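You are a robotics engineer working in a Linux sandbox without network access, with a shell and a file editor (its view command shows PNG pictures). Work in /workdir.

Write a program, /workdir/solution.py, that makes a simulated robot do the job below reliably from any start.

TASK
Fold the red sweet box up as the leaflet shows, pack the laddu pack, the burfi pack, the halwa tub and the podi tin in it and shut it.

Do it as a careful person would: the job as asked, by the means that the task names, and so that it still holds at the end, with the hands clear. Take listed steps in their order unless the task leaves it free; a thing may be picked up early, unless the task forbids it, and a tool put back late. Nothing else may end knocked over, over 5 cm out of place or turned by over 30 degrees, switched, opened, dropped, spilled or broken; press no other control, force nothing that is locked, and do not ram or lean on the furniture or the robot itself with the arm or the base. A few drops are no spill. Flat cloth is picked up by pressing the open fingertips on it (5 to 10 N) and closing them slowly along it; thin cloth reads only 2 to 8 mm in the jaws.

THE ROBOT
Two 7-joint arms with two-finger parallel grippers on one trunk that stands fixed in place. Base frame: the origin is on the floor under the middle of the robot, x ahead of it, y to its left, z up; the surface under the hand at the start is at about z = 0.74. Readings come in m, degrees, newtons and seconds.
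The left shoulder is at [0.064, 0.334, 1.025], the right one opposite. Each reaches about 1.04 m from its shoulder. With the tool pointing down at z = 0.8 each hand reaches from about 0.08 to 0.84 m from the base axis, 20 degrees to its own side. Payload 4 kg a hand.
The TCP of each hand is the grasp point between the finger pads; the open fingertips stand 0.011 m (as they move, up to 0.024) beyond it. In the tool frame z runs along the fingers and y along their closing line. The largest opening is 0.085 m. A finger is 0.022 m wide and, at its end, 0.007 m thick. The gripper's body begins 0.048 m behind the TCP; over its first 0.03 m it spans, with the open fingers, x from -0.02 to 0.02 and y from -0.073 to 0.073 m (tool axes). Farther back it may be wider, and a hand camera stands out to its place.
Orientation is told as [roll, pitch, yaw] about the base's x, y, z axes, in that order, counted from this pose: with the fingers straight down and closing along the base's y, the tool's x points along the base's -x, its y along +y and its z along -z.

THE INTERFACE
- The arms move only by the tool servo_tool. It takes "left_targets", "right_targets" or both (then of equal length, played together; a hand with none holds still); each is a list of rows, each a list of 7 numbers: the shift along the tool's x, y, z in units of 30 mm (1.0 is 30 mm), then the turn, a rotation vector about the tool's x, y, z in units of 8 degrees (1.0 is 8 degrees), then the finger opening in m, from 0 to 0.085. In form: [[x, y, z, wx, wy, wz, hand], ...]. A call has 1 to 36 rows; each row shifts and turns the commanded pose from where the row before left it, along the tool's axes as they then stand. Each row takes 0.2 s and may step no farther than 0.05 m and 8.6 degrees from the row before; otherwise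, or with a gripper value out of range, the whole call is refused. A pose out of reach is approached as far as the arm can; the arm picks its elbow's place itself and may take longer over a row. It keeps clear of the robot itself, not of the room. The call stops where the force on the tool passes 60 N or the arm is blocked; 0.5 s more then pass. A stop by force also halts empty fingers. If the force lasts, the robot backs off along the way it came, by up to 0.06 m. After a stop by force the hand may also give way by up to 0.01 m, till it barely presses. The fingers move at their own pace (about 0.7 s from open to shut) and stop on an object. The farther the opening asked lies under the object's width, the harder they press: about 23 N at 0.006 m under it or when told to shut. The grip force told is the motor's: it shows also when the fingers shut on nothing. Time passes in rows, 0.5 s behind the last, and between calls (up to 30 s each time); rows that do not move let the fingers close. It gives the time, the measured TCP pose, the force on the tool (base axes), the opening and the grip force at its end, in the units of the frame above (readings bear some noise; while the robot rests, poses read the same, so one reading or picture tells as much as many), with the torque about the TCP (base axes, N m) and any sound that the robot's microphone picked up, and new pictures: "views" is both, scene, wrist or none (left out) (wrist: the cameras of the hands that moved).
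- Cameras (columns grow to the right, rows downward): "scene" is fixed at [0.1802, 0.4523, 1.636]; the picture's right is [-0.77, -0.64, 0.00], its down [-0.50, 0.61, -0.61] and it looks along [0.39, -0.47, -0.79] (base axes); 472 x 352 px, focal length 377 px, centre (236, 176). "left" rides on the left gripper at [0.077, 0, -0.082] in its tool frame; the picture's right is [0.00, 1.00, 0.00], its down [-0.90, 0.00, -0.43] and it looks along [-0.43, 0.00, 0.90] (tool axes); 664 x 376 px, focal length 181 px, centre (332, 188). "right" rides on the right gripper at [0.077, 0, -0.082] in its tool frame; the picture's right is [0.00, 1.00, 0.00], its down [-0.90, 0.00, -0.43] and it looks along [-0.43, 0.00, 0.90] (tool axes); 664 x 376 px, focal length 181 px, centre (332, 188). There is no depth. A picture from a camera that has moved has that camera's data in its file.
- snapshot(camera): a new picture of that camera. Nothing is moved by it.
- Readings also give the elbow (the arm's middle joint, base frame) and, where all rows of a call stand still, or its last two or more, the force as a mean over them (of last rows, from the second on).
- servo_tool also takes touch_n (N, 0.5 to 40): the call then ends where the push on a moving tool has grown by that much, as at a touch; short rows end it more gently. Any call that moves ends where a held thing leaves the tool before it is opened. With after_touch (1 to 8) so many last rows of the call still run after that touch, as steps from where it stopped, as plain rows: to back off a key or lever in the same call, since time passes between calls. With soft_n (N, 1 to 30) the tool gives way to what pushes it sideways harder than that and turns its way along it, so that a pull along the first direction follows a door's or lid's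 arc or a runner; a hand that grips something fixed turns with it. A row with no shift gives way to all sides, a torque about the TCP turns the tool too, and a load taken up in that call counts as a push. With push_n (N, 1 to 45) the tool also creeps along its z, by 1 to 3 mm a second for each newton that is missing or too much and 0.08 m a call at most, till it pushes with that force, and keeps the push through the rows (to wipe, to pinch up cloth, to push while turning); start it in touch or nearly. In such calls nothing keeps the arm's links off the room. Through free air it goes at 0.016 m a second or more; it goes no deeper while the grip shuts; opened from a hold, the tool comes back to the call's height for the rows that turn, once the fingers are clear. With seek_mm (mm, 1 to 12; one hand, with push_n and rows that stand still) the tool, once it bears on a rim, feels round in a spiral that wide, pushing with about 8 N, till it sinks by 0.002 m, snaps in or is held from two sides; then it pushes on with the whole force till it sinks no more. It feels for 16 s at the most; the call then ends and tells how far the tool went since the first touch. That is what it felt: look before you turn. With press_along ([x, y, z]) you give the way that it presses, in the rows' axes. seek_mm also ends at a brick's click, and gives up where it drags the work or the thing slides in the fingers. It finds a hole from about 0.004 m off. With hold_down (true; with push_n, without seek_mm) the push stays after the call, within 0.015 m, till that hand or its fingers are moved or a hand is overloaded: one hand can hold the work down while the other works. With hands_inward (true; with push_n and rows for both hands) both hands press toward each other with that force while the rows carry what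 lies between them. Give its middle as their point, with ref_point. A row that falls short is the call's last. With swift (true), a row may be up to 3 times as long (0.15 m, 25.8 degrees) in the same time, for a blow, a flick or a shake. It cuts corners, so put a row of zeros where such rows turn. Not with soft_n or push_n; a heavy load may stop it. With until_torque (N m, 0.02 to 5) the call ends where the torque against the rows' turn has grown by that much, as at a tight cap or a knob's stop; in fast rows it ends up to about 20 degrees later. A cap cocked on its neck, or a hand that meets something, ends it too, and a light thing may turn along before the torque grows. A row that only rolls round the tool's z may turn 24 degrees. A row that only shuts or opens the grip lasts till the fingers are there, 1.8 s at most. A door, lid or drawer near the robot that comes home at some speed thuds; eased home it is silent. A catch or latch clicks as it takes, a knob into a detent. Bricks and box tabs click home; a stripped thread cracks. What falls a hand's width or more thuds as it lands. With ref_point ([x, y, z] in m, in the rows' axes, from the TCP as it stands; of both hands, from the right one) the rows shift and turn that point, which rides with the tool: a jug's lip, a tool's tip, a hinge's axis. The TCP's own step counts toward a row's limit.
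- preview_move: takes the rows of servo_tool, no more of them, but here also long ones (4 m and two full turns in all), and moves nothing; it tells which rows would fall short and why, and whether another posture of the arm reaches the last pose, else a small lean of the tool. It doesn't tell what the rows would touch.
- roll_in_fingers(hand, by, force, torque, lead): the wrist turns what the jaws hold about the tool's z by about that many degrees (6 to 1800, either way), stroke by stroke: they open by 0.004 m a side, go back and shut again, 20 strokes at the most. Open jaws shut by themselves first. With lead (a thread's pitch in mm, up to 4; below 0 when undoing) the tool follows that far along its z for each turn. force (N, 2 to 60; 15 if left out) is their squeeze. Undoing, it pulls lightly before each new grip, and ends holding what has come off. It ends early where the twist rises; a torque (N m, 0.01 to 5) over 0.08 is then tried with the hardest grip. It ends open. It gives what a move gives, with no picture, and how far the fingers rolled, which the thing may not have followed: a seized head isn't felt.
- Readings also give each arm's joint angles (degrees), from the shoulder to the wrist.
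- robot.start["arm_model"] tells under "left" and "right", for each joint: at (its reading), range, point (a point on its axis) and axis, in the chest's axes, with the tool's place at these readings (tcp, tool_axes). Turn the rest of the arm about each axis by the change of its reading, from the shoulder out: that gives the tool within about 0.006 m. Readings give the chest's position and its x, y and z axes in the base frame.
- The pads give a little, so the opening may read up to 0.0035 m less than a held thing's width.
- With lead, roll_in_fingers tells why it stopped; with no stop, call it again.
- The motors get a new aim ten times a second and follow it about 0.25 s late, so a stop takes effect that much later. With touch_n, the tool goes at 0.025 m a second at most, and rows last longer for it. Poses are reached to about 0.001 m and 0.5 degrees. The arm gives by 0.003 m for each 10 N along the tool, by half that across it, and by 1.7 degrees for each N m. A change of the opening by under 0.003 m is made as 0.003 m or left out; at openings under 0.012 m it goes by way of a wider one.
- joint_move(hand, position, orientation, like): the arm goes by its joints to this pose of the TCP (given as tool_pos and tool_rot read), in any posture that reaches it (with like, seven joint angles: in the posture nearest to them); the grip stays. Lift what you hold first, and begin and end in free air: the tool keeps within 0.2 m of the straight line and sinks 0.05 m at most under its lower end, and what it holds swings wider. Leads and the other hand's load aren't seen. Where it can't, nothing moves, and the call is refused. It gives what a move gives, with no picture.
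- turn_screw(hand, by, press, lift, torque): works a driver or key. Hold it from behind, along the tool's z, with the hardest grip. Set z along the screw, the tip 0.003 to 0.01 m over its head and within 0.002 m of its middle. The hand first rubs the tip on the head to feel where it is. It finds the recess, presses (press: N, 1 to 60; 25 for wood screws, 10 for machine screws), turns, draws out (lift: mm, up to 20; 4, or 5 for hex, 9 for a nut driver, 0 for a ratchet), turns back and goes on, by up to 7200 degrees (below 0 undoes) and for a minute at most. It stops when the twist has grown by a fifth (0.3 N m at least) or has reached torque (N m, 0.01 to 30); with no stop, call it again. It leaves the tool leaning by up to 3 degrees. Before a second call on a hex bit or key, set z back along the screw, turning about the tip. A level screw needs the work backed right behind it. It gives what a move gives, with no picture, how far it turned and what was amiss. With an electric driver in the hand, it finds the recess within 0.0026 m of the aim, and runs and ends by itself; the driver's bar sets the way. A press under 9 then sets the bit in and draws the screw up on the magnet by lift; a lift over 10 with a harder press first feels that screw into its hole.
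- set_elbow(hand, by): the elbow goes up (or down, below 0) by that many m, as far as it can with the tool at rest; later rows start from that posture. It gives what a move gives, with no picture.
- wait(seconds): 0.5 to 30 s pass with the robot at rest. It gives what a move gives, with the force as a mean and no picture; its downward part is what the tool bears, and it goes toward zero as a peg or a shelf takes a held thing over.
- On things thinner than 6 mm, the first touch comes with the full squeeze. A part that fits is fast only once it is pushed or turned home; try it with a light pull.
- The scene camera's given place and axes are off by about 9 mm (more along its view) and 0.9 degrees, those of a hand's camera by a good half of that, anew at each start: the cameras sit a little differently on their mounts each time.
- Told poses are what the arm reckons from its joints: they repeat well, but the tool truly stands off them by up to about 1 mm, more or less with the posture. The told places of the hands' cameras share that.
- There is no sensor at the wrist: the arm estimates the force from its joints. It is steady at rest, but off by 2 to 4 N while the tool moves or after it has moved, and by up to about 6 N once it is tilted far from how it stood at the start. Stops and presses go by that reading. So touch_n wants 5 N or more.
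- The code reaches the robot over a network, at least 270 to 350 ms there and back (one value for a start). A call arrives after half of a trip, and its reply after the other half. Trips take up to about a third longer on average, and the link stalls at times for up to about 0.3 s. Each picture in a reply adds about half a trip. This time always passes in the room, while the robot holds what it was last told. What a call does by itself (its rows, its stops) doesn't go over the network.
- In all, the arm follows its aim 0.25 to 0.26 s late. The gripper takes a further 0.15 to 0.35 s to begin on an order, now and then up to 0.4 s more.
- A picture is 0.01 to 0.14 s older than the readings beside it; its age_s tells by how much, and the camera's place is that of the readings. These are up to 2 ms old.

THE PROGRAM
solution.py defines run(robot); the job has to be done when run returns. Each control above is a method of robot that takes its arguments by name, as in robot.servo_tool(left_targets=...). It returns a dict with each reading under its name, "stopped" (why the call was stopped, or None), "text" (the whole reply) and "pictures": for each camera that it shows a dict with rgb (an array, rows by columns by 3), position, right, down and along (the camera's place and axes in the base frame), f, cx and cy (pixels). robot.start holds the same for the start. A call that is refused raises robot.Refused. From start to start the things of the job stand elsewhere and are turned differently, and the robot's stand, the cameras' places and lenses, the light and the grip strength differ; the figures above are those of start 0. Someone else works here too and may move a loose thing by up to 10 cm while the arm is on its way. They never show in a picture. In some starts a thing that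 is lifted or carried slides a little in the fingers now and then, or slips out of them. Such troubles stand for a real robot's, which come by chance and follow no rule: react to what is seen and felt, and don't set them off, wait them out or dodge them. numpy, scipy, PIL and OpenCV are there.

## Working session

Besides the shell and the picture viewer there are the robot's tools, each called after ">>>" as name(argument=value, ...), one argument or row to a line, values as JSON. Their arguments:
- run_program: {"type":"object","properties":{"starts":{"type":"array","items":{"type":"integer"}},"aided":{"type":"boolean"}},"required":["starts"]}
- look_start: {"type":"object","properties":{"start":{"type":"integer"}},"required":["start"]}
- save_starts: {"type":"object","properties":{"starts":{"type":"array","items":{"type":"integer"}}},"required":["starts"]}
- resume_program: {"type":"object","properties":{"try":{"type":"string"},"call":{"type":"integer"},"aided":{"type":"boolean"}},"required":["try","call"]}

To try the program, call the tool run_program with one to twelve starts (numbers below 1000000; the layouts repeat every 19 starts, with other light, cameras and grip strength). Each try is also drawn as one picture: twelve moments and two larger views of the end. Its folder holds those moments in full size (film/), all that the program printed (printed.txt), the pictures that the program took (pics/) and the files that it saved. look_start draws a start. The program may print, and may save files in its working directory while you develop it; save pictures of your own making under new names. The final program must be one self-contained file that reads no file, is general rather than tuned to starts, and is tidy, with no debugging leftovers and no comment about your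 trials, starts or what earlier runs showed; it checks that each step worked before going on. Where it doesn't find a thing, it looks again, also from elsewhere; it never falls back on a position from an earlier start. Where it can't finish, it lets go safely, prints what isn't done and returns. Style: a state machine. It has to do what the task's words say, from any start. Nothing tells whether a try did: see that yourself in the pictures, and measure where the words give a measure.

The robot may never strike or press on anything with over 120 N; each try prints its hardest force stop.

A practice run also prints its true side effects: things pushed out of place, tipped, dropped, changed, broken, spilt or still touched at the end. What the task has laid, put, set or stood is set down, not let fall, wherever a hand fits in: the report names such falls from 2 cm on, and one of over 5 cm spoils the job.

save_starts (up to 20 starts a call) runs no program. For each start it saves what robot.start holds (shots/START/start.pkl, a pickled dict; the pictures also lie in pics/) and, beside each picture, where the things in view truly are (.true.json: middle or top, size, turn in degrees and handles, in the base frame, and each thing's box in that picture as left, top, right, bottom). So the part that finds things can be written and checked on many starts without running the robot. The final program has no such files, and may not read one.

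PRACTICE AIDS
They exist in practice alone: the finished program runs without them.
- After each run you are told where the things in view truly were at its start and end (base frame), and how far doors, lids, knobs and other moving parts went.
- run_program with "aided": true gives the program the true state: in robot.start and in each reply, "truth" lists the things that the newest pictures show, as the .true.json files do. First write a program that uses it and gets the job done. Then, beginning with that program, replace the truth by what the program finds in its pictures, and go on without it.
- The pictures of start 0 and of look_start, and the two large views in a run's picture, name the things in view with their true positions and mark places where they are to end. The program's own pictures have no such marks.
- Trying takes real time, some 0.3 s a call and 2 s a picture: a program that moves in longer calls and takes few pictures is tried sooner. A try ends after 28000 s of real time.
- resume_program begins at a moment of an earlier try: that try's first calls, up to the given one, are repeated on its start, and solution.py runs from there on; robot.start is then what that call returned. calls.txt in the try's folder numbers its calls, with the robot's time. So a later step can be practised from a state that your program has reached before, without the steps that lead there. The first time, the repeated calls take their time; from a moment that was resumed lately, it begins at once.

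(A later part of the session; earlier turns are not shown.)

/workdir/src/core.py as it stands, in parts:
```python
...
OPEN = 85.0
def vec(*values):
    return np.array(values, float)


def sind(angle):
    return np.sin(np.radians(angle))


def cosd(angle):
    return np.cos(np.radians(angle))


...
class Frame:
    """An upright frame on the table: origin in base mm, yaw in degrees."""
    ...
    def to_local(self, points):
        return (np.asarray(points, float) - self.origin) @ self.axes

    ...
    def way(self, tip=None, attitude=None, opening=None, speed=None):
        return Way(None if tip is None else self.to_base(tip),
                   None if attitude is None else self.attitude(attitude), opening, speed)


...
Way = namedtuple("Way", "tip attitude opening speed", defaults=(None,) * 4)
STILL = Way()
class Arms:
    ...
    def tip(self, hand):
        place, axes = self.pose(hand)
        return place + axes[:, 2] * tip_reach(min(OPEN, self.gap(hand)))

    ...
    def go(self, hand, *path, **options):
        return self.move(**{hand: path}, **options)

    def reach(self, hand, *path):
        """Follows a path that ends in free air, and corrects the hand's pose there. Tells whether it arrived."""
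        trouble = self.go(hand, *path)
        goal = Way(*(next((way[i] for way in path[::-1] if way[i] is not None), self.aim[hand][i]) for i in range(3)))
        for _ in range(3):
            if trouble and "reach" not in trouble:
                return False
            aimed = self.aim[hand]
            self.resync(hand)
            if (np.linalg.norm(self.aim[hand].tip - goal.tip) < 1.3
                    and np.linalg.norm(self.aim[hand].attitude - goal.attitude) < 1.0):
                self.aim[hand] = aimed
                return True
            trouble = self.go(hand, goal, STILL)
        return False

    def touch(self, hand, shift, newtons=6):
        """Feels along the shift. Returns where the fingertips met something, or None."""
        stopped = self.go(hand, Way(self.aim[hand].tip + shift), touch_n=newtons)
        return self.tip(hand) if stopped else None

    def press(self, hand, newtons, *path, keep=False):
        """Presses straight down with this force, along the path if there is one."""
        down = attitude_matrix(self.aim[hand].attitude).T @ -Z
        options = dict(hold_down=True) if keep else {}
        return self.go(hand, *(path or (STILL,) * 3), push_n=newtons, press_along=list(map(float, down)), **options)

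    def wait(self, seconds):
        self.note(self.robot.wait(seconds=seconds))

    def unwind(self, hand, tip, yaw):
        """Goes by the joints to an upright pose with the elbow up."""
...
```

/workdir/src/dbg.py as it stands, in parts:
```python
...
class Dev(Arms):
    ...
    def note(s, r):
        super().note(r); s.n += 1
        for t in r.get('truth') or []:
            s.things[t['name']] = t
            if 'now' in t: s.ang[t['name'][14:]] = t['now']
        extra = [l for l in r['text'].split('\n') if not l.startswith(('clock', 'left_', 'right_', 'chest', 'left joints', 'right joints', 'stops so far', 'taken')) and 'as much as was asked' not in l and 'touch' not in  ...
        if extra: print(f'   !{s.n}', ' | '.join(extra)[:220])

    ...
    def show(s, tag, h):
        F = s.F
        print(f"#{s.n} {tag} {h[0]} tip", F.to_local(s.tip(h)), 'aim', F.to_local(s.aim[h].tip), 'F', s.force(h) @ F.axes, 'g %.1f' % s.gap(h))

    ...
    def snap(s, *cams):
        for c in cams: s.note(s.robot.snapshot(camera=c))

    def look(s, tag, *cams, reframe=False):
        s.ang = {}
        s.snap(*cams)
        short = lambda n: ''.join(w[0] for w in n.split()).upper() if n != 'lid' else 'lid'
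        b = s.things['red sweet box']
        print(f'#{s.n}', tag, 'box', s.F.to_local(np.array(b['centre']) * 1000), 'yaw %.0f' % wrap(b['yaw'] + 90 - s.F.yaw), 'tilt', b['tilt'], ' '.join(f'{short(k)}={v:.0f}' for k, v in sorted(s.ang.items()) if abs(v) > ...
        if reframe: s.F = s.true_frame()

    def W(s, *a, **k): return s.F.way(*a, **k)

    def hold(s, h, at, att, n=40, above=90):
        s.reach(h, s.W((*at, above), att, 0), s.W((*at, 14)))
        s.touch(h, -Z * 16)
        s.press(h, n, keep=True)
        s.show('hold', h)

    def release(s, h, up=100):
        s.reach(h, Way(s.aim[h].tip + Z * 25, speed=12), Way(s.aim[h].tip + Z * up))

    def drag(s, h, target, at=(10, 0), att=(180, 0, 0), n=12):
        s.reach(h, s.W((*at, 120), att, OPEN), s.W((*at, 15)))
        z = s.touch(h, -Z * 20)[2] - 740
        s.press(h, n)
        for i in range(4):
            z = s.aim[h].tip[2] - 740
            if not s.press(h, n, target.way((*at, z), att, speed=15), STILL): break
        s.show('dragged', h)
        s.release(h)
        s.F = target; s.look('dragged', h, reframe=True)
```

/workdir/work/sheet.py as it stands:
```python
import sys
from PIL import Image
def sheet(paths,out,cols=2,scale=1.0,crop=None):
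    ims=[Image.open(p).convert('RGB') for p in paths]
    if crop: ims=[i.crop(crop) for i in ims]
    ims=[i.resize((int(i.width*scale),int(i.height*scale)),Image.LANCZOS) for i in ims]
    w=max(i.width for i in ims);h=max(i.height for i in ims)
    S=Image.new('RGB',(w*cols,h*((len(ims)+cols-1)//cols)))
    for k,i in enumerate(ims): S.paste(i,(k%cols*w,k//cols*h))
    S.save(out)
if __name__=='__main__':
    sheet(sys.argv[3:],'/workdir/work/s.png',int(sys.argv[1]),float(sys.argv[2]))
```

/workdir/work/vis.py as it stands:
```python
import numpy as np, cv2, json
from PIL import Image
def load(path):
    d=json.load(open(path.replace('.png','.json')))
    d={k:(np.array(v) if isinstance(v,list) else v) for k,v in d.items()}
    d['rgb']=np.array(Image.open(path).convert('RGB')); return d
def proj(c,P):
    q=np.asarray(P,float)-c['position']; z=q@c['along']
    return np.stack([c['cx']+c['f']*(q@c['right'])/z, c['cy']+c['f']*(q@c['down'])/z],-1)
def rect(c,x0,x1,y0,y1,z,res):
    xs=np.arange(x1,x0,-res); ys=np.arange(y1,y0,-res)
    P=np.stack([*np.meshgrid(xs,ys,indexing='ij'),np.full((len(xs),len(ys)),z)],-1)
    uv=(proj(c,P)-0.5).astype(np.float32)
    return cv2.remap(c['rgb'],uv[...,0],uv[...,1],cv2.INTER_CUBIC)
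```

View /workdir/work/s.png

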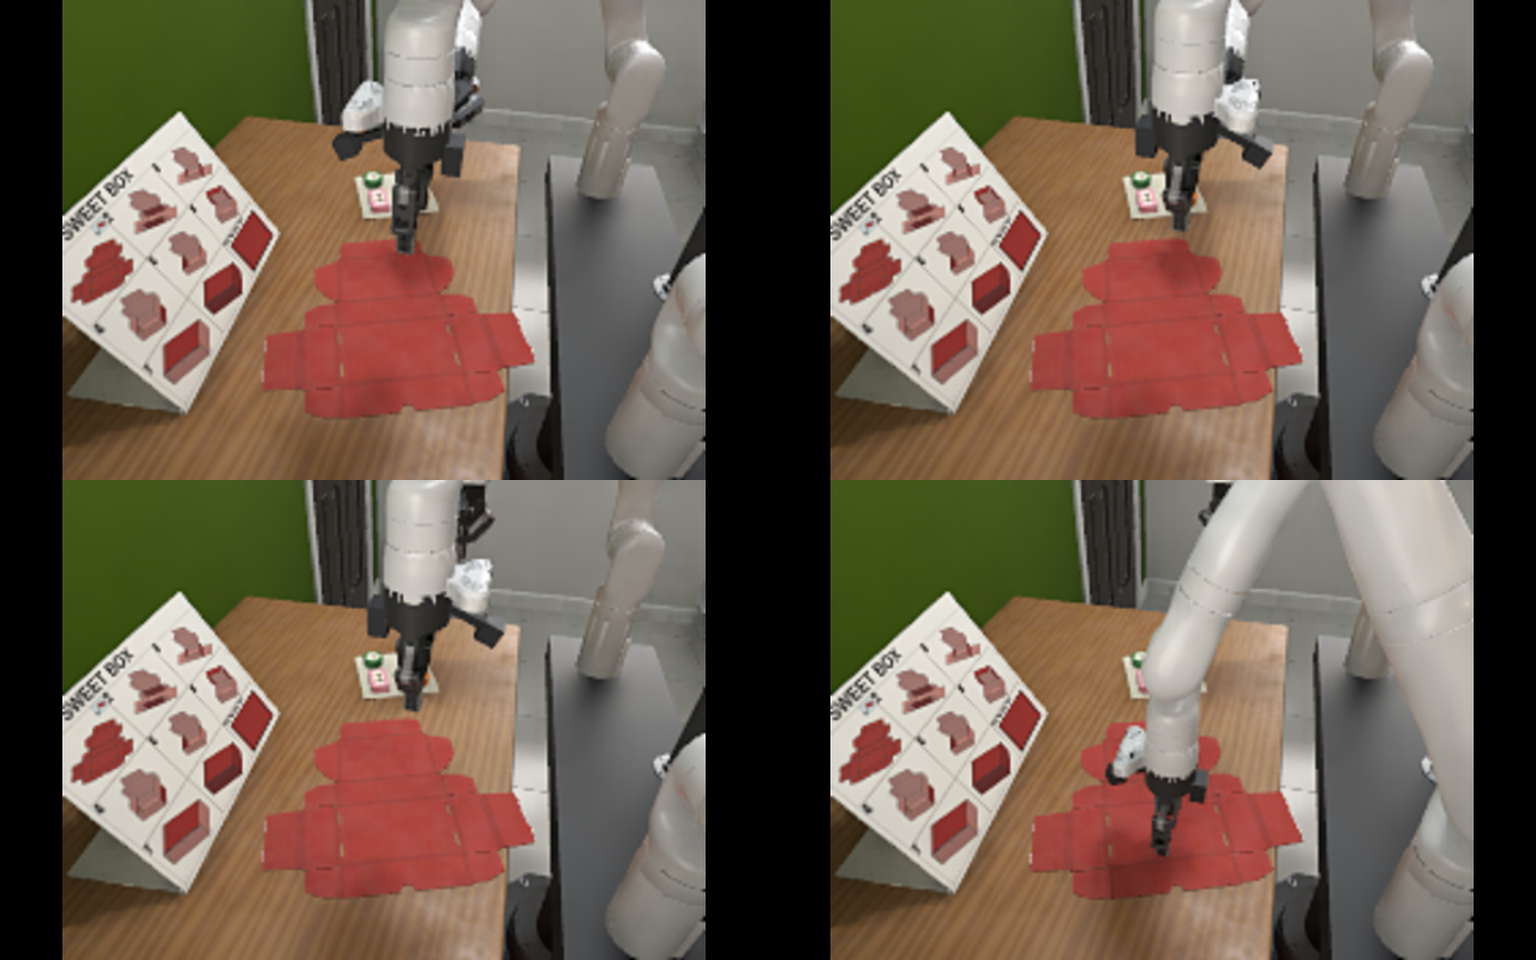

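```bash
cd /workdir/src && python3 - <<'EOF'
s=open('core.py').read()
s=s.replace('''            if trouble and "reach" not in trouble:
                return False
''','''            if trouble and "reach" not in trouble and "left the tool" not in trouble:
                return False
''')
open('core.py','w').write(s)
EOF
cat > t5.py <<'EOF'

def run(robot):
    A = Dev(robot)
    A.unwind('right', vec(400, -250, 1000), 270)
    A.unwind('left', vec(400, 250, 1000), 180)
    A.reach('right', Way((290, 110, 1000), (90, 0, -60), 0))
    A.reach('left', Way((450, 290, 930), (180, 0, 0), 0)); A.snap('right')
    A.reach('left', Way(None, (90, 0, 0), 0)); A.snap('right')
    A.reach('left', Way(None, (90, 0, 0), 85)); A.snap('right')
    A.reach('right', Way((400, -250, 1000), (270, 0, 0), 0))
    F = A.F
    A.drag('left', Frame(*F.origin, F.yaw + 30), at=(0, 126), att=(270, 0, 0))
    F = A.F
    A.drag('left', Frame(*F.origin, 0), at=(0, 126), att=(270, 0, 0))
    A.drag('left', Frame(350, 250, 740, 0), at=(0, 0), att=(180, 0, 0))
    A.drag('left', Frame(400, 250, 740, 0), at=(0, 126), att=(270, 0, 0), n=8)
EOF
cat core.py dbg.py t5.py > ../solution.py
```

```text
(no output)
```

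>>> run_program(
  starts=[1],
  aided=true,
)

```text
start 1: the program ran to its end; ended at 80 s after 38 calls; force stops 0; side effects: none; picture: runs/013_start1/film.png
truly, at the start (base frame, m): red sweet box middle [0.418, 0.241, 0.741], turned -160.0 degrees; laddu pack middle [0.491, -0.247, 0.758], turned 113.0 degrees; red sweet box inside top [0.419, 0.237, 0.743], turned -160.0 degrees; burfi pack middle [0.542, -0.135, 0.758], turned 113.0 degrees; halwa tub middle [0.458, -0.167, 0.758], turned 113.0 degrees; podi tin middle [0.575, -0.215, 0.758], turned 113.0 degrees; draining board middle [0.516, -0.191, 0.744], turned 113.0 degrees; red sweet box left back ear middle [0.561, 0.203, 0.741], turned to 0.0 degrees (shut 90.0, open 0.0); red sweet box back wall middle [0.448, 0.16, 0.741], turned to -0.0 degrees (shut 90.0, open 0.0); red sweet box left lid wing middle [0.578, 0.116, 0.741], turned to 0.0 degrees (shut 90.0, open 0.0); red sweet box lid middle [0.477, 0.08, 0.741], turned to -0.0 degrees (shut 90.0, open 0.0); red sweet box left outer wall middle [0.536, 0.284, 0.741], turned to -0.0 degrees (shut 90.0, open 0.0); red sweet box left wall top middle [0.565, 0.295, 0.741], turned to 0.0 degrees (shut 90.0, open 0.0); red sweet box left inner wall middle [0.594, 0.305, 0.741], turned to 0.0 degrees (shut 90.0, open 0.0); red sweet box tuck flap middle [0.505, 0.004, 0.741], turned to -0.0 degrees (shut 90.0, open 0.0); red sweet box left front ear middle [0.502, 0.363, 0.741], turned to -0.0 degrees (shut 90.0, open 0.0)
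truly, at the end (base frame, m): red sweet box middle [0.38, 0.25, 0.742], turned -95.0 degrees; laddu pack middle [0.491, -0.247, 0.758], turned 113.0 degrees; red sweet box inside top [0.384, 0.249, 0.743], turned -95.0 degrees; burfi pack middle [0.542, -0.135, 0.758], turned 113.0 degrees; halwa tub middle [0.458, -0.167, 0.758], turned 113.0 degrees; podi tin middle [0.575, -0.215, 0.758], turned 113.0 degrees; red sweet box left outer wall middle [0.391, 0.375, 0.741], turned to -0.0 degrees (shut 90.0, open 0.0); red sweet box left wall top middle [0.394, 0.406, 0.742], turned to 0.2 degrees (shut 90.0, open 0.0); red sweet box left inner wall middle [0.396, 0.436, 0.742], turned to 0.0 degrees (shut 90.0, open 0.0); red sweet box left back ear middle [0.475, 0.363, 0.742], turned to 0.1 degrees (shut 90.0, open 0.0); red sweet box left front ear middle [0.306, 0.378, 0.742], turned to 0.1 degrees (shut 90.0, open 0.0); red sweet box back wall middle [0.466, 0.242, 0.741], turned to -0.0 degrees (shut 90.0, open 0.0); red sweet box front wall middle [0.294, 0.257, 0.742], turned to 0.1 degrees (shut 90.0, open 0.0); red sweet box left lid wing middle [0.561, 0.341, 0.742], turned to 0.0 degrees (shut 90.0, open 0.0); red sweet box lid middle [0.55, 0.234, 0.742], turned to 0.0 degrees (shut 90.0, open 0.0); red sweet box right outer wall middle [0.368, 0.124, 0.742], turned to 0.1 degrees (shut 90.0, open 0.0)
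truly, parts that move: red sweet box left back ear turns from 90 (shut) to 0 (open) degrees: 0 at the start, 0 to 0.1 on the way, 0.1 at the end; red sweet box back wall turns from 90 (shut) to 0 (open) degrees: -0 at the start, -0 to -0 on the way, -0 at the end; red sweet box left lid wing turns from 90 (shut) to 0 (open) degrees: 0 at the start, 0 to 0 on the way, 0 at the end; red sweet box lid turns from 90 (shut) to 0 (open) degrees: -0 at the start, -0 to -0 on the way, 0 at the end; red sweet box left outer wall turns from 90 (shut) to 0 (open) degrees: -0 at the start, -0 to -0 on the way, -0 at the end; red sweet box left wall top turns from 90 (shut) to 0 (open) degrees: 0 at the start, 0 to 0.2 on the way, 0.2 at the end; red sweet box left inner wall turns from 90 (shut) to 0 (open) degrees: 0 at the start, 0 to 0 on the way, 0 at the end; red sweet box tuck flap turns from 90 (shut) to 0 (open) degrees: -0 at the start, -0 to -0 on the way, -0 at the end
#14 dragged l tip [-59.  111.9   1.3] aim [-59.  111.9   1.3] F [ 5.4  0.  11.9] g 86.8
   !15 stopped in row 3 (left hand): the held thing left the tool; the commanded pose is now the measured one
#17 dragged box [-2.6  3.1  2. ] yaw -8 tilt 0 
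#21 dragged l tip [-90.1  88.    1.3] aim [-90.1  88.    1.3] F [ 3.5  1.2 13. ] g 86.4
   !22 stopped in row 3 (left hand): the held thing left the tool; the commanded pose is now the measured one
#24 dragged box [-9.  5.  2.] yaw -13 tilt 0 
#28 dragged l tip [-52.3 -12.8   1.3] aim [-52.3 -12.8   1.3] F [ 4.6 -0.5  9.6] g 87.2
   !29 stopped in row 3 (left hand): the held thing left the tool; the commanded pose is now the measured one
#31 dragged box [16.  0.  2.] yaw -5 tilt 0 
#35 dragged l tip [ 21.8 128.4   2.3] aim [ 21.8 128.4   2.3] F [-3.1  0.4  5.9] g 85.5
#38 dragged box [-20.   0.   2.] yaw -5 tilt 0
```

```bash
cd /workdir && ls runs/013_start1/pics | grep png | tr '\n' ' '; cat > work/grip.py <<'EOF'
import sys,glob; sys.path.insert(0,'/workdir/work')
from vis import *
fs=sorted(glob.glob('/workdir/runs/013_start1/pics/0*_right.png'))[1:4]
out=[]
for f in fs:
    c=load(f)
    xs=np.arange(330,580,0.5); zs=np.arange(1180,920,-0.5)
    P=np.stack([*np.meshgrid(xs,zs)],-1); P=np.stack([P[...,0],np.full(P.shape[:2],290.),P[...,1]],-1)/1000
    uv=(proj(c,P)-0.5).astype(np.float32)
    im=cv2.remap(c['rgb'],uv[...,0],uv[...,1],cv2.INTER_CUBIC)
    im=(255*(im/255.)**0.6).astype(np.uint8)
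    for x in range(-120,121,20):
        cv2.line(im,(int((450+x-330)*2),0),(int((450+x-330)*2),519),(0,255,255) if x==0 else (0,120,255),1); cv2.putText(im,str(x),(int((450+x-330)*2)+2,12),0,0.4,(255,255,0))
    for z in range(0,241,20):
        cv2.line(im,(0,int((1180-930-z)*2)),(499,int((1180-930-z)*2)),(0,120,255),1); cv2.putText(im,str(z),(0,int((1180-930-z)*2)-2),0,0.4,(255,255,0))
    out.append(im)
Image.fromarray(np.hstack(out)).save('/workdir/work/s.png')
EOF
python3 work/grip.py
```

```text
000_left.png 000_right.png 000_scene.png 007_right.png 010_right.png 012_right.png 023_left.png 032_left.png 041_left.png 050_left.png 
```

View /workdir/work/s.png

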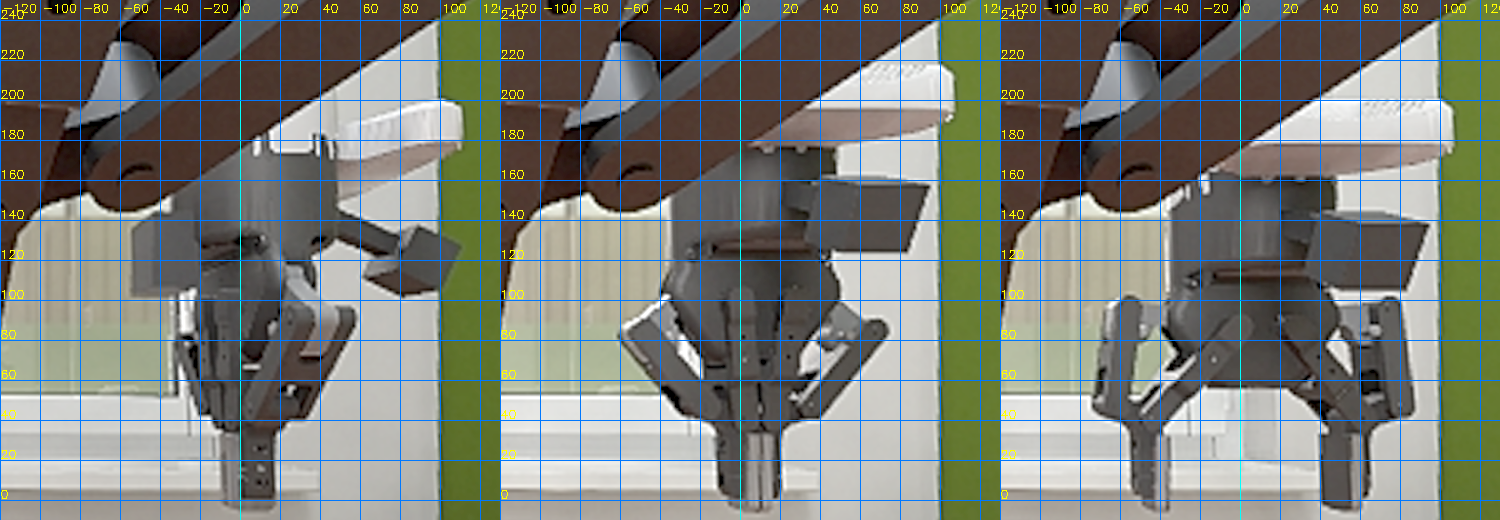

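```bash
cd /workdir
cd src && python3 - <<'EOF'
s=open('dbg.py').read()
s=s[:s.index('    def drag(')]+'''    def drag(s, h, target, at=(10, 0), att=(180, 0, 0), n=12, speed=15):
        s.reach(h, s.W((*at, 90), att, OPEN), s.W((*at, 12)))
        s.touch(h, -Z * 20)
        s.press(h, n)
        for i in range(4):
            z = s.aim[h].tip[2] - 740
            if not s.press(h, n, target.way((*at, z), att, speed=speed), STILL): break
        s.release(h)
        s.F = target; s.look(f'dragged {n} {speed}', h, reframe=True)
'''
s=s.replace("and 'touch' not in l[:60]","and 'touch' not in l[:60] and 'left the tool' not in l")
open('dbg.py','w').write(s)
EOF
cat > t6.py <<'EOF'

def find_edge(A, h, edge, out, att):
    """Puts the fingertips on the table against the card's edge; returns the tip there (local)."""
    start = vec(*edge, 0) + vec(*out, 0) * (11 + 8)
    A.reach(h, A.W(start + Z * 60, att, 0), A.W(start + Z * 7))
    z = A.F.to_local(A.touch(h, -Z * 14, 5))[2]
    A.reach(h, A.W(start + Z * (z + 0.3)))
    p = A.touch(h, A.F.axes @ vec(*out, 0) * -16, 5)
    A.show('edge', h)
    return A.F.to_local(p)

def back_wall(A):
    A.hold('right', (-42, 0), (360, 0, -25), 35)
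    p = find_edge(A, 'left', (276, 0), (1, 0), (180, 0, 0))
    R = 217; hinge = p - X * R
    def edge(a, pre, low): return hinge + X * (R * cosd(a) - pre) + Z * (R * sind(a) - low)
    A.go('left', A.W(edge(0, 3.5, 0), speed=2), *[A.W(edge(a, 3.5, 0)) for a in (1, 2, 4, 7, 10, 14, 18, 22)], STILL); A.show('lift', 'left'); A.look('', 'left')
    A.go('left', *[A.W(edge(a, pre, low)) for a, pre, low in ((26, 3.5, 0), (30, 3.5, 0), (35, 3.5, 2), (40, 3, 5), (45, 2, 10), (50, 0, 14), (55, 0, 18))], STILL); A.show('lift', 'left'); A.look('', 'left')
    def corner(a, r, lean):
        return A.W(vec(59 + r * cosd(a) + 1.4 * sind(a) + 11 * cosd(lean), 0, 1.4 + r * sind(a) - 1.4 * cosd(a) - 11 * sind(lean)) + Y * 25 * min(1, lean / 28), (180, lean, lean * 0.3))
    A.go('left', corner(62, 198, 0), corner(70, 195, 5), corner(80, 190, 15), corner(88, 170, 25), STILL); A.show('up', 'left'); A.look('', 'left', 'scene')
    A.go('left', corner(88, 120, 28), corner(88, 80, 28), corner(88, 44, 28), STILL); A.show('down', 'left'); A.look('', 'left', 'scene')
    for aa in ((100, 110, 120), (130, 140), (150,)):
        A.go('left', *[corner(a, 44, 28) for a in aa], STILL); A.show(f'over {aa}', 'left'); A.look('', 'left', 'scene')
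    A.wait(6)
    A.go('left', corner(130, 44, 28), corner(110, 44, 35), corner(90, 44, 45), corner(70, 50, 50), STILL); A.show('back', 'left'); A.look('', 'left', 'scene')
    A.show('holder', 'right')

def run(robot):
    A = Dev(robot)
    A.unwind('right', vec(400, -200, 1000), 300)
    A.unwind('left', vec(400, 250, 1000), 180)
    A.drag('left', Frame(300, 250, 740, 0), at=(0, 126), att=(270, 0, 0), speed=5)
    A.drag('left', Frame(300, 250, 740, 0), at=(40, 0), att=(180, 0, 0), speed=5, n=20)
    A.reach('left', A.W((200, 0, 150), (180, 0, 0), 0))
    A.reach('right', A.W((-42, -100, 220), (360, 0, -25), 0))
    back_wall(A)
EOF
cat core.py dbg.py t6.py > ../solution.py
```

```text
(no output)
```

>>> run_program(
  starts=[2],
  aided=true,
)

```text
start 2: the program ran to its end; ended at 100 s after 50 calls; force stops 1, the hardest at 60 N; side effects: sweet box is still touched; picture: runs/014_start2/film.png
truly, at the start (base frame, m): red sweet box middle [0.377, 0.075, 0.741], turned -94.0 degrees; laddu pack middle [0.416, -0.222, 0.758], turned -52.0 degrees; red sweet box inside top [0.381, 0.075, 0.743], turned -94.0 degrees; burfi pack middle [0.397, -0.344, 0.758], turned -52.0 degrees; halwa tub middle [0.47, -0.29, 0.758], turned -52.0 degrees; podi tin middle [0.343, -0.275, 0.758], turned -52.0 degrees; red sweet box right outer wall middle [0.369, -0.051, 0.741], turned to -0.0 degrees (shut 90.0, open 0.0); red sweet box right wall top middle [0.367, -0.081, 0.741], turned to 0.0 degrees (shut 90.0, open 0.0); red sweet box right back ear middle [0.454, -0.051, 0.741], turned to 0.0 degrees (shut 90.0, open 0.0); red sweet box right front ear middle [0.284, -0.04, 0.741], turned to -0.0 degrees (shut 90.0, open 0.0);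 red sweet box back wall middle [0.463, 0.07, 0.741], turned to -0.0 degrees (shut 90.0, open 0.0); red sweet box right inner wall middle [0.365, -0.112, 0.741], turned to 0.0 degrees (shut 90.0, open 0.0); red sweet box front wall middle [0.291, 0.081, 0.741], turned to 0.0 degrees (shut 90.0, open 0.0); draining board middle [0.406, -0.283, 0.744], turned -52.0 degrees; red sweet box right lid wing middle [0.543, -0.043, 0.741], turned to 0.0 degrees (shut 90.0, open 0.0); red sweet box lid middle [0.548, 0.064, 0.741], turned to -0.0 degrees (shut 90.0, open 0.0)
truly, at the end (base frame, m): red sweet box middle [0.307, 0.245, 0.741], turned -89.0 degrees; laddu pack middle [0.416, -0.222, 0.758], turned -52.0 degrees; red sweet box inside top [0.311, 0.245, 0.743], turned -89.0 degrees; burfi pack middle [0.397, -0.344, 0.758], turned -52.0 degrees; halwa tub middle [0.47, -0.29, 0.758], turned -52.0 degrees; podi tin middle [0.343, -0.275, 0.758], turned -52.0 degrees; red sweet box front wall middle [0.221, 0.243, 0.742], turned to 0.3 degrees (shut 90.0, open 0.0); red sweet box back wall middle [0.394, 0.247, 0.742], turned to 0.7 degrees (shut 90.0, open 0.0); red sweet box lid middle [0.478, 0.248, 0.742], turned to -1.0 degrees (shut 90.0, open 0.0); red sweet box left back ear middle [0.39, 0.368, 0.742], turned to 0.0 degrees (shut 90.0, open 0.0); red sweet box left lid wing middle [0.478, 0.356, 0.742], turned to 0.0 degrees (shut 90.0, open 0.0); red sweet box right front ear middle [0.224, 0.122, 0.742], turned to 0.0 degrees (shut 90.0, open 0.0); red sweet box right outer wall middle [0.31, 0.119, 0.742], turned to 0.0 degrees (shut 90.0, open 0.0); red sweet box left front ear middle [0.219, 0.364, 0.742], turned to 0.0 degrees (shut 90.0, open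 0.0); red sweet box left outer wall middle [0.305, 0.371, 0.742], turned to 0.0 degrees (shut 90.0, open 0.0); red sweet box right wall top middle [0.31, 0.088, 0.742], turned to 0.0 degrees (shut 90.0, open 0.0)
truly, parts that move: red sweet box right outer wall turns from 90 (shut) to 0 (open) degrees: -0 at the start, -0 to -0 on the way, 0 at the end; red sweet box right wall top turns from 90 (shut) to 0 (open) degrees: 0 at the start, 0 to 0 on the way, 0 at the end; red sweet box right back ear turns from 90 (shut) to 0 (open) degrees: 0 at the start, 0 to 0 on the way, -0 at the end; red sweet box right front ear turns from 90 (shut) to 0 (open) degrees: -0 at the start, -0 to -0 on the way, 0 at the end; red sweet box back wall turns from 90 (shut) to 0 (open) degrees: -0 at the start, -0 to 12.1 on the way, 0.7 at the end; red sweet box right inner wall turns from 90 (shut) to 0 (open) degrees: 0 at the start, 0 to 0 on the way, -0 at the end; red sweet box front wall turns from 90 (shut) to 0 (open) degrees: 0 at the start, 0 to 0.3 on the way, 0.3 at the end; red sweet box right lid wing turns from 90 (shut) to 0 (open) degrees: 0 at the start, 0 to 0 on the way, 0 at the end
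#10 dragged 12 5 box [ 17. -11.   2.] yaw 1 tilt 0 
#17 dragged 20 5 box [ 7. -6.  1.] yaw 1 tilt 0 
#23 hold r tip [-40.8   0.    3.4] aim [-40.8   0.    3.4] F [-1.3 -9.8 25.7] g 0.0
#27 edge l tip [288.5  -0.5   1.2] aim [288.5  -0.5   1.2] F [0.7 1.6 0.6] g 0.0
#28 lift l tip [271.4  -0.4  83. ] aim [269.2  -0.5  82.5] F [ 4.9  2.3 -0.1] g 0.0
#29  box [0. 1. 1.] yaw 0 tilt 0 BW=12 lid=12 TF=4
   !30 stopped in row 4 (right hand): the force on the tool passed its limit at 60 N (the readings are from after the stop); the commanded pose is now the measured one
#30 lift l tip [257.3  -1.7 107.3] aim [257.3  -1.7 107.3] F [ 0.2  1.2 -0.4] g 0.0
#31  box [0. 1. 1.] yaw 0 tilt 0 BW=1 lid=-1 TF=1
#32 up l tip [ 76.6  23.8 166. ] aim [ 76.3  22.3 166.6] F [-0.2  1.   0.5] g 0.0
#34  box [0. 1. 1.] yaw 0 tilt 0 BW=1
#35 down l tip [71.3 25.4 39.2] aim [71.6 25.  40.2] F [0.3 2.  0.6] g 0.0
#37  box [0. 1. 1.] yaw 0 tilt 0 BW=1 lid=-1
#38 over (100, 110, 120) l tip [48.3 26.7 34.4] aim [47.9 25.  35. ] F [-0.2  1.5  0.2] g 0.0
#40  box [0. 1. 1.] yaw 0 tilt 0 BW=1 lid=-1
#41 over (130, 140) l tip [35.6 26.1 24.4] aim [35.9 25.  25.6] F [ 1.2  0.4 -0.6] g 0.0
#43  box [0. 1. 1.] yaw 0 tilt 0 BW=1 lid=-1
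#44 over (150,) l tip [31.5 26.4 19.3] aim [31.3 25.  19.4] F [ 0.8 -0.5  0.2] g 0.0
#46  box [0. 1. 1.] yaw 0 tilt 0 BW=1 lid=-1
#48 back l tip [84.6 25.5 38.8] aim [84.5 25.  39.5] F [ 0.1  2.3 -0.3] g 0.0
#50  box [0. 1. 1.] yaw 0 tilt 0 BW=1 lid=-1
#50 holder r tip [-40.2   0.9   4.8] aim [-40.8   0.    3.4] F [ 0.6 -0.5  2. ] g 0.0
```

```bash
cd /workdir && ls runs/014_start2/film; sed -n '22,31p' runs/014_start2/calls.txt; python3 work/sheet.py 2 1.2 runs/014_start2/film/{06,07,08,09}*.png
```

```text
00_0s.png
01_22s.png
02_36s.png
03_41s.png
04_51s.png
05_62s.png
06_74s.png
07_80s.png
08_85s.png
09_88s.png
10_97s.png
11_100s.png
22 63.6 s servo_tool
23 65.0 s servo_tool
24 66.8 s servo_tool
25 68.3 s servo_tool
26 69.4 s servo_tool
27 71.0 s servo_tool
28 74.0 s servo_tool
29 74.4 s snapshot
30 76.0 s servo_tool
31 76.3 s snapshot
```

View /workdir/work/s.png

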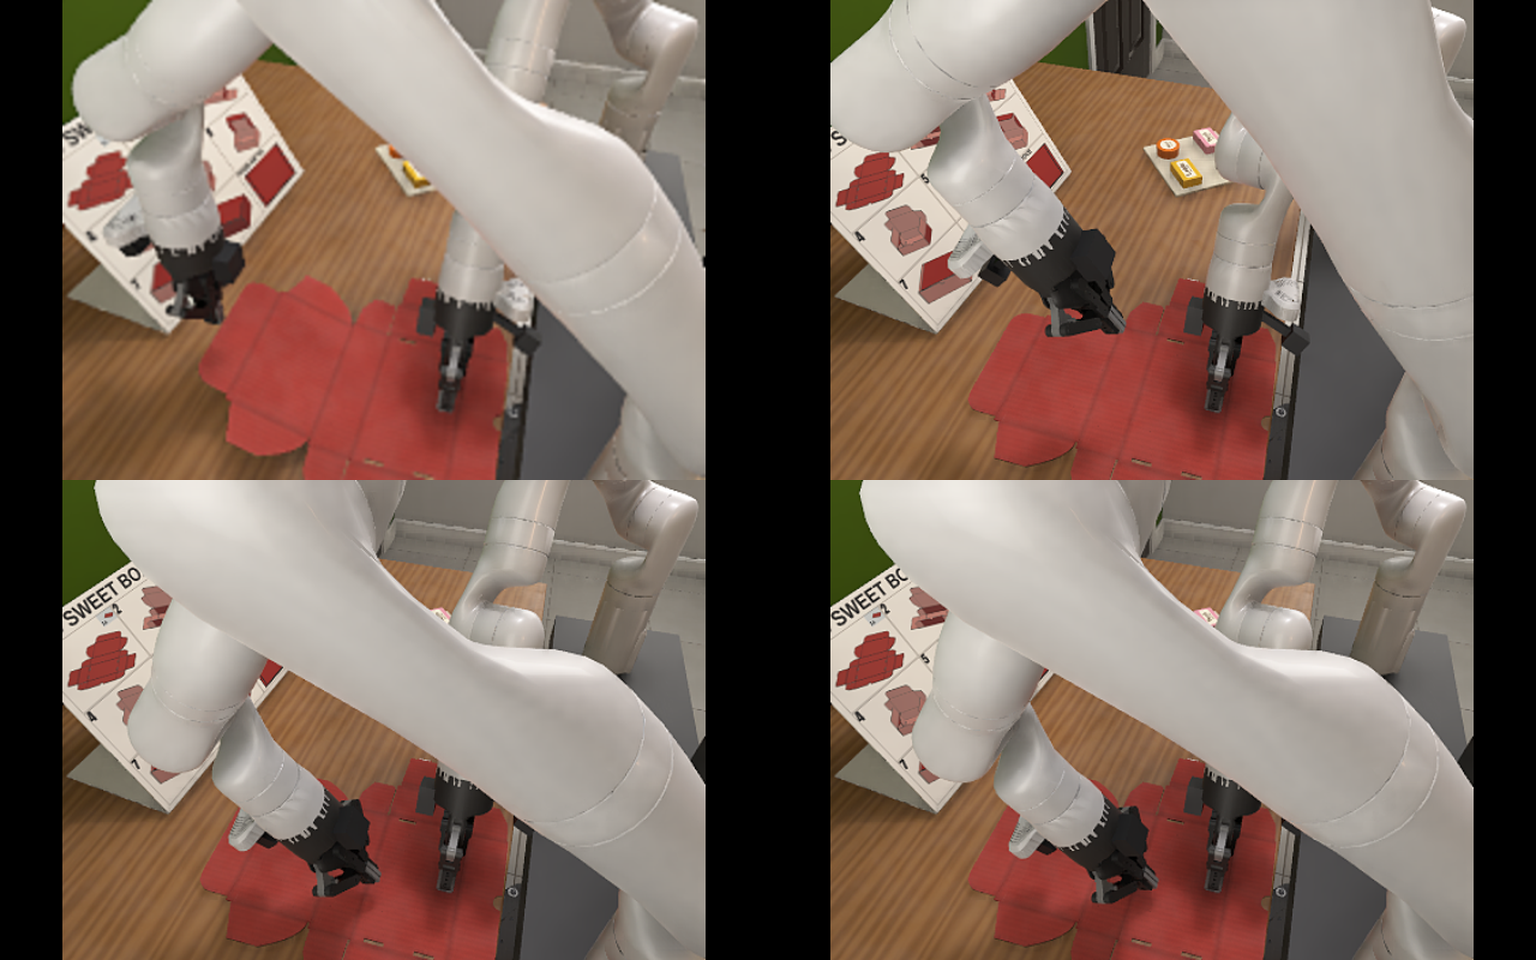

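```bash
cd /workdir/src && cat > t7.py <<'EOF'

def run(robot):
    A = Dev(robot)
    for att, n in (((360, 0, -25), 35), ((270, 0, -25), 35), ((360, 0, -25), 25)):
        A.hold('right', (-42, 0), att, n)
        for i in range(4):
            A.wait(2); A.show('wait', 'right'); print(A.reading['right_ft_torque'], A.reading['right_tool_rot'])
        for i in range(2):
            A.go('left', Way(A.aim['left'].tip + Z * 10), STILL, STILL, STILL, STILL, STILL); A.show('leftmove', 'right')
        A.release('right', 60)
EOF
cat core.py dbg.py t7.py > ../solution.py
```

```text
(no output)
```

>>> resume_program(
  try="014_start2",
  call=20,
  aided=true,
)

```text
start 2: the program ran to its end; ended at 136 s after 35 calls; force stops 0; side effects: none; picture: runs/015_start2/film.png
truly, at the start (base frame, m): red sweet box middle [0.377, 0.075, 0.741], turned -94.0 degrees; laddu pack middle [0.416, -0.222, 0.758], turned -52.0 degrees; red sweet box inside top [0.381, 0.075, 0.743], turned -94.0 degrees; burfi pack middle [0.397, -0.344, 0.758], turned -52.0 degrees; halwa tub middle [0.47, -0.29, 0.758], turned -52.0 degrees; podi tin middle [0.343, -0.275, 0.758], turned -52.0 degrees; red sweet box right outer wall middle [0.369, -0.051, 0.741], turned to -0.0 degrees (shut 90.0, open 0.0); red sweet box right wall top middle [0.367, -0.081, 0.741], turned to 0.0 degrees (shut 90.0, open 0.0); red sweet box right back ear middle [0.454, -0.051, 0.741], turned to 0.0 degrees (shut 90.0, open 0.0); red sweet box right front ear middle [0.284, -0.04, 0.741], turned to -0.0 degrees (shut 90.0, open 0.0); red sweet box back wall middle [0.463, 0.07, 0.741], turned to -0.0 degrees (shut 90.0, open 0.0); red sweet box right inner wall middle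 [0.365, -0.112, 0.741], turned to 0.0 degrees (shut 90.0, open 0.0); red sweet box front wall middle [0.291, 0.081, 0.741], turned to 0.0 degrees (shut 90.0, open 0.0); draining board middle [0.406, -0.283, 0.744], turned -52.0 degrees; red sweet box right lid wing middle [0.543, -0.043, 0.741], turned to 0.0 degrees (shut 90.0, open 0.0); red sweet box lid middle [0.548, 0.064, 0.741], turned to -0.0 degrees (shut 90.0, open 0.0)
truly, at the end (base frame, m): red sweet box middle [0.307, 0.246, 0.742], turned -89.0 degrees; laddu pack middle [0.416, -0.222, 0.758], turned -52.0 degrees; red sweet box inside top [0.311, 0.246, 0.743], turned -89.0 degrees; burfi pack middle [0.397, -0.344, 0.758], turned -52.0 degrees; halwa tub middle [0.47, -0.29, 0.758], turned -52.0 degrees; podi tin middle [0.343, -0.275, 0.758], turned -52.0 degrees; red sweet box front wall middle [0.221, 0.244, 0.742], turned to 0.0 degrees (shut 90.0, open 0.0); red sweet box right front ear middle [0.225, 0.123, 0.742], turned to 0.0 degrees (shut 90.0, open 0.0); red sweet box right outer wall middle [0.31, 0.12, 0.742], turned to 0.0 degrees (shut 90.0, open 0.0); red sweet box back wall middle [0.394, 0.248, 0.742], turned to -0.0 degrees (shut 90.0, open 0.0); red sweet box left front ear middle [0.22, 0.365, 0.742], turned to 0.0 degrees (shut 90.0, open 0.0); red sweet box left outer wall middle [0.305, 0.372, 0.742], turned to 0.0 degrees (shut 90.0, open 0.0); red sweet box right wall top middle [0.311, 0.089, 0.742], turned to 0.0 degrees (shut 90.0, open 0.0); red sweet box right back ear middle [0.395, 0.127, 0.742], turned to 0.0 degrees (shut 90.0, open 0.0); red sweet box left wall top middle [0.304, 0.403, 0.742], turned to 0.1 degrees (shut 90.0, open 0.0); red sweet box right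 inner wall middle [0.312, 0.059, 0.742], turned to -0.0 degrees (shut 90.0, open 0.0)
truly, parts that move: red sweet box right outer wall turns from 90 (shut) to 0 (open) degrees: -0 at the start, -0 to -0 on the way, 0 at the end; red sweet box right wall top turns from 90 (shut) to 0 (open) degrees: 0 at the start, 0 to 0 on the way, 0 at the end; red sweet box right back ear turns from 90 (shut) to 0 (open) degrees: 0 at the start, 0 to 0 on the way, 0 at the end; red sweet box right front ear turns from 90 (shut) to 0 (open) degrees: -0 at the start, -0 to -0 on the way, 0 at the end; red sweet box back wall turns from 90 (shut) to 0 (open) degrees: -0 at the start, -0 to -0 on the way, -0 at the end; red sweet box right inner wall turns from 90 (shut) to 0 (open) degrees: 0 at the start, 0 to 0 on the way, -0 at the end; red sweet box front wall turns from 90 (shut) to 0 (open) degrees: 0 at the start, 0 to 0 on the way, 0 at the end; red sweet box right lid wing turns from 90 (shut) to 0 (open) degrees: 0 at the start, 0 to 0 on the way, 0 at the end
#4 hold r tip [-41.9   1.    3.3] aim [-41.9   1.    3.3] F [-1.6 -9.3 26.6] g 0.0
#5 wait r tip [-41.8   1.    3.2] aim [-41.9   1.    3.3] F [ -2.4 -12.5  33.8] g 0.0
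[-0.09, 0.37, 0.09] [26.1, -0.5, 1.1]
#6 wait r tip [-41.8   1.1   3.3] aim [-41.9   1.    3.3] F [ -2.4 -12.1  33.6] g 0.0
[-0.11, 0.34, 0.11] [26.2, -0.5, 1.1]
#7 wait r tip [-41.8   1.2   3.3] aim [-41.9   1.    3.3] F [ -2.4 -12.6  33.8] g 0.0
[-0.09, 0.36, 0.13] [26.2, -0.5, 1.1]
#8 wait r tip [-41.7   1.3   3.3] aim [-41.9   1.    3.3] F [ -2.4 -12.1  33.7] g 0.0
[-0.12, 0.34, 0.1] [26.2, -0.5, 1.1]
#9 leftmove r tip [-41.7   1.4   3.3] aim [-41.9   1.    3.3] F [ -2.4 -12.7  33.8] g 0.0
#10 leftmove r tip [-41.7   1.5   3.3] aim [-41.9   1.    3.3] F [ -2.2 -12.4  33.9] g 0.0
#15 hold r tip [-41.6   0.9   7.1] aim [-41.6   0.9   7.1] F [-2.8 -8.6 25.5] g 0.0
#16 wait r tip [-41.6   1.1   7. ] aim [-41.6   0.9   7.1] F [ -3.8 -11.6  33.8] g 0.0
[-0.43, 0.12, -0.14] [0.0, 25.5, -89.0]
#17 wait r tip [-41.6   1.2   7.1] aim [-41.6   0.9   7.1] F [ -3.7 -11.1  34. ] g 0.0
[-0.47, 0.13, -0.12] [0.0, 25.6, -88.9]
#18 wait r tip [-41.6   1.3   7.1] aim [-41.6   0.9   7.1] F [ -3.8 -11.1  33.8] g 0.0
[-0.46, 0.1, -0.13] [0.0, 25.6, -88.9]
#19 wait r tip [-41.5   1.4   7.1] aim [-41.6   0.9   7.1] F [ -3.8 -10.   33.4] g 0.0
[-0.4, 0.13, -0.12] [0.0, 25.7, -88.9]
#20 leftmove r tip [-41.5   1.4   7.1] aim [-41.6   0.9   7.1] F [ -4.  -10.1  33.3] g 0.0
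#21 leftmove r tip [-41.5   1.5   7.1] aim [-41.6   0.9   7.1] F [-3.8 -9.8 33.3] g 0.0
#27 hold r tip [-41.4   0.1   3.3] aim [-41.4   0.1   3.3] F [-2.1 -6.6 22.6] g 0.0
#28 wait r tip [-41.3   0.2   3.3] aim [-41.4   0.1   3.3] F [-2.6 -7.8 26. ] g 0.0
[-0.21, 0.05, 0.09] [25.4, -0.1, 0.9]
#29 wait r tip [-41.3   0.2   3.3] aim [-41.4   0.1   3.3] F [-2.5 -7.7 25.9] g 0.0
[-0.21, 0.06, 0.1] [25.4, -0.1, 0.9]
#30 wait r tip [-41.3   0.3   3.3] aim [-41.4   0.1   3.3] F [-2.4 -7.6 25.8] g 0.0
[-0.2, 0.06, 0.12] [25.4, -0.1, 0.9]
#31 wait r tip [-41.3   0.5   3.3] aim [-41.4   0.1   3.3] F [-2.3 -7.5 25.7] g 0.0
[-0.19, 0.07, 0.13] [25.5, -0.1, 0.9]
#32 leftmove r tip [-41.3   0.5   3.3] aim [-41.4   0.1   3.3] F [-2.1 -7.6 25.5] g 0.0
#33 leftmove r tip [-41.2   0.6   3.3] aim [-41.4   0.1   3.3] F [-2.1 -7.3 25.5] g 0.0
```

```bash
cd /workdir/src && python3 - <<'EOF'
s=open('t6.py').read()
s=s[:s.index('def run(')]
s=s.replace("""    A.go('left', *[A.W(edge(a, pre, low)) for a, pre, low in ((26, 3.5, 0), (30, 3.5, 0), (35, 3.5, 2), (40, 3, 5), (45, 2, 10), (50, 0, 14), (55, 0, 18))], STILL); A.show('lift', 'left'); A.look('', 'left')
""","""    for a, pre, low in ((26, 5, 0), (30, 6, 0), (35, 7, 2), (40, 7, 5), (45, 6, 10), (50, 5, 14), (55, 5, 18)):
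        if A.go('left', A.W(edge(a, pre, low), speed=6), STILL): print(A.reading['text']); return
        A.show('lift', 'left'); A.show('', 'right'); A.look('', 'left')
""").replace("3.5, 0), speed=2)","4.5, 0), speed=2)").replace("edge(a, 3.5, 0)","edge(a, 4.5, 0)")
s+='''def run(robot):
    A = Dev(robot)
    back_wall(A)
'''
open('t7.py','w').write(s)
EOF
cat core.py dbg.py t7.py > ../solution.py
```

```text
(no output)
```

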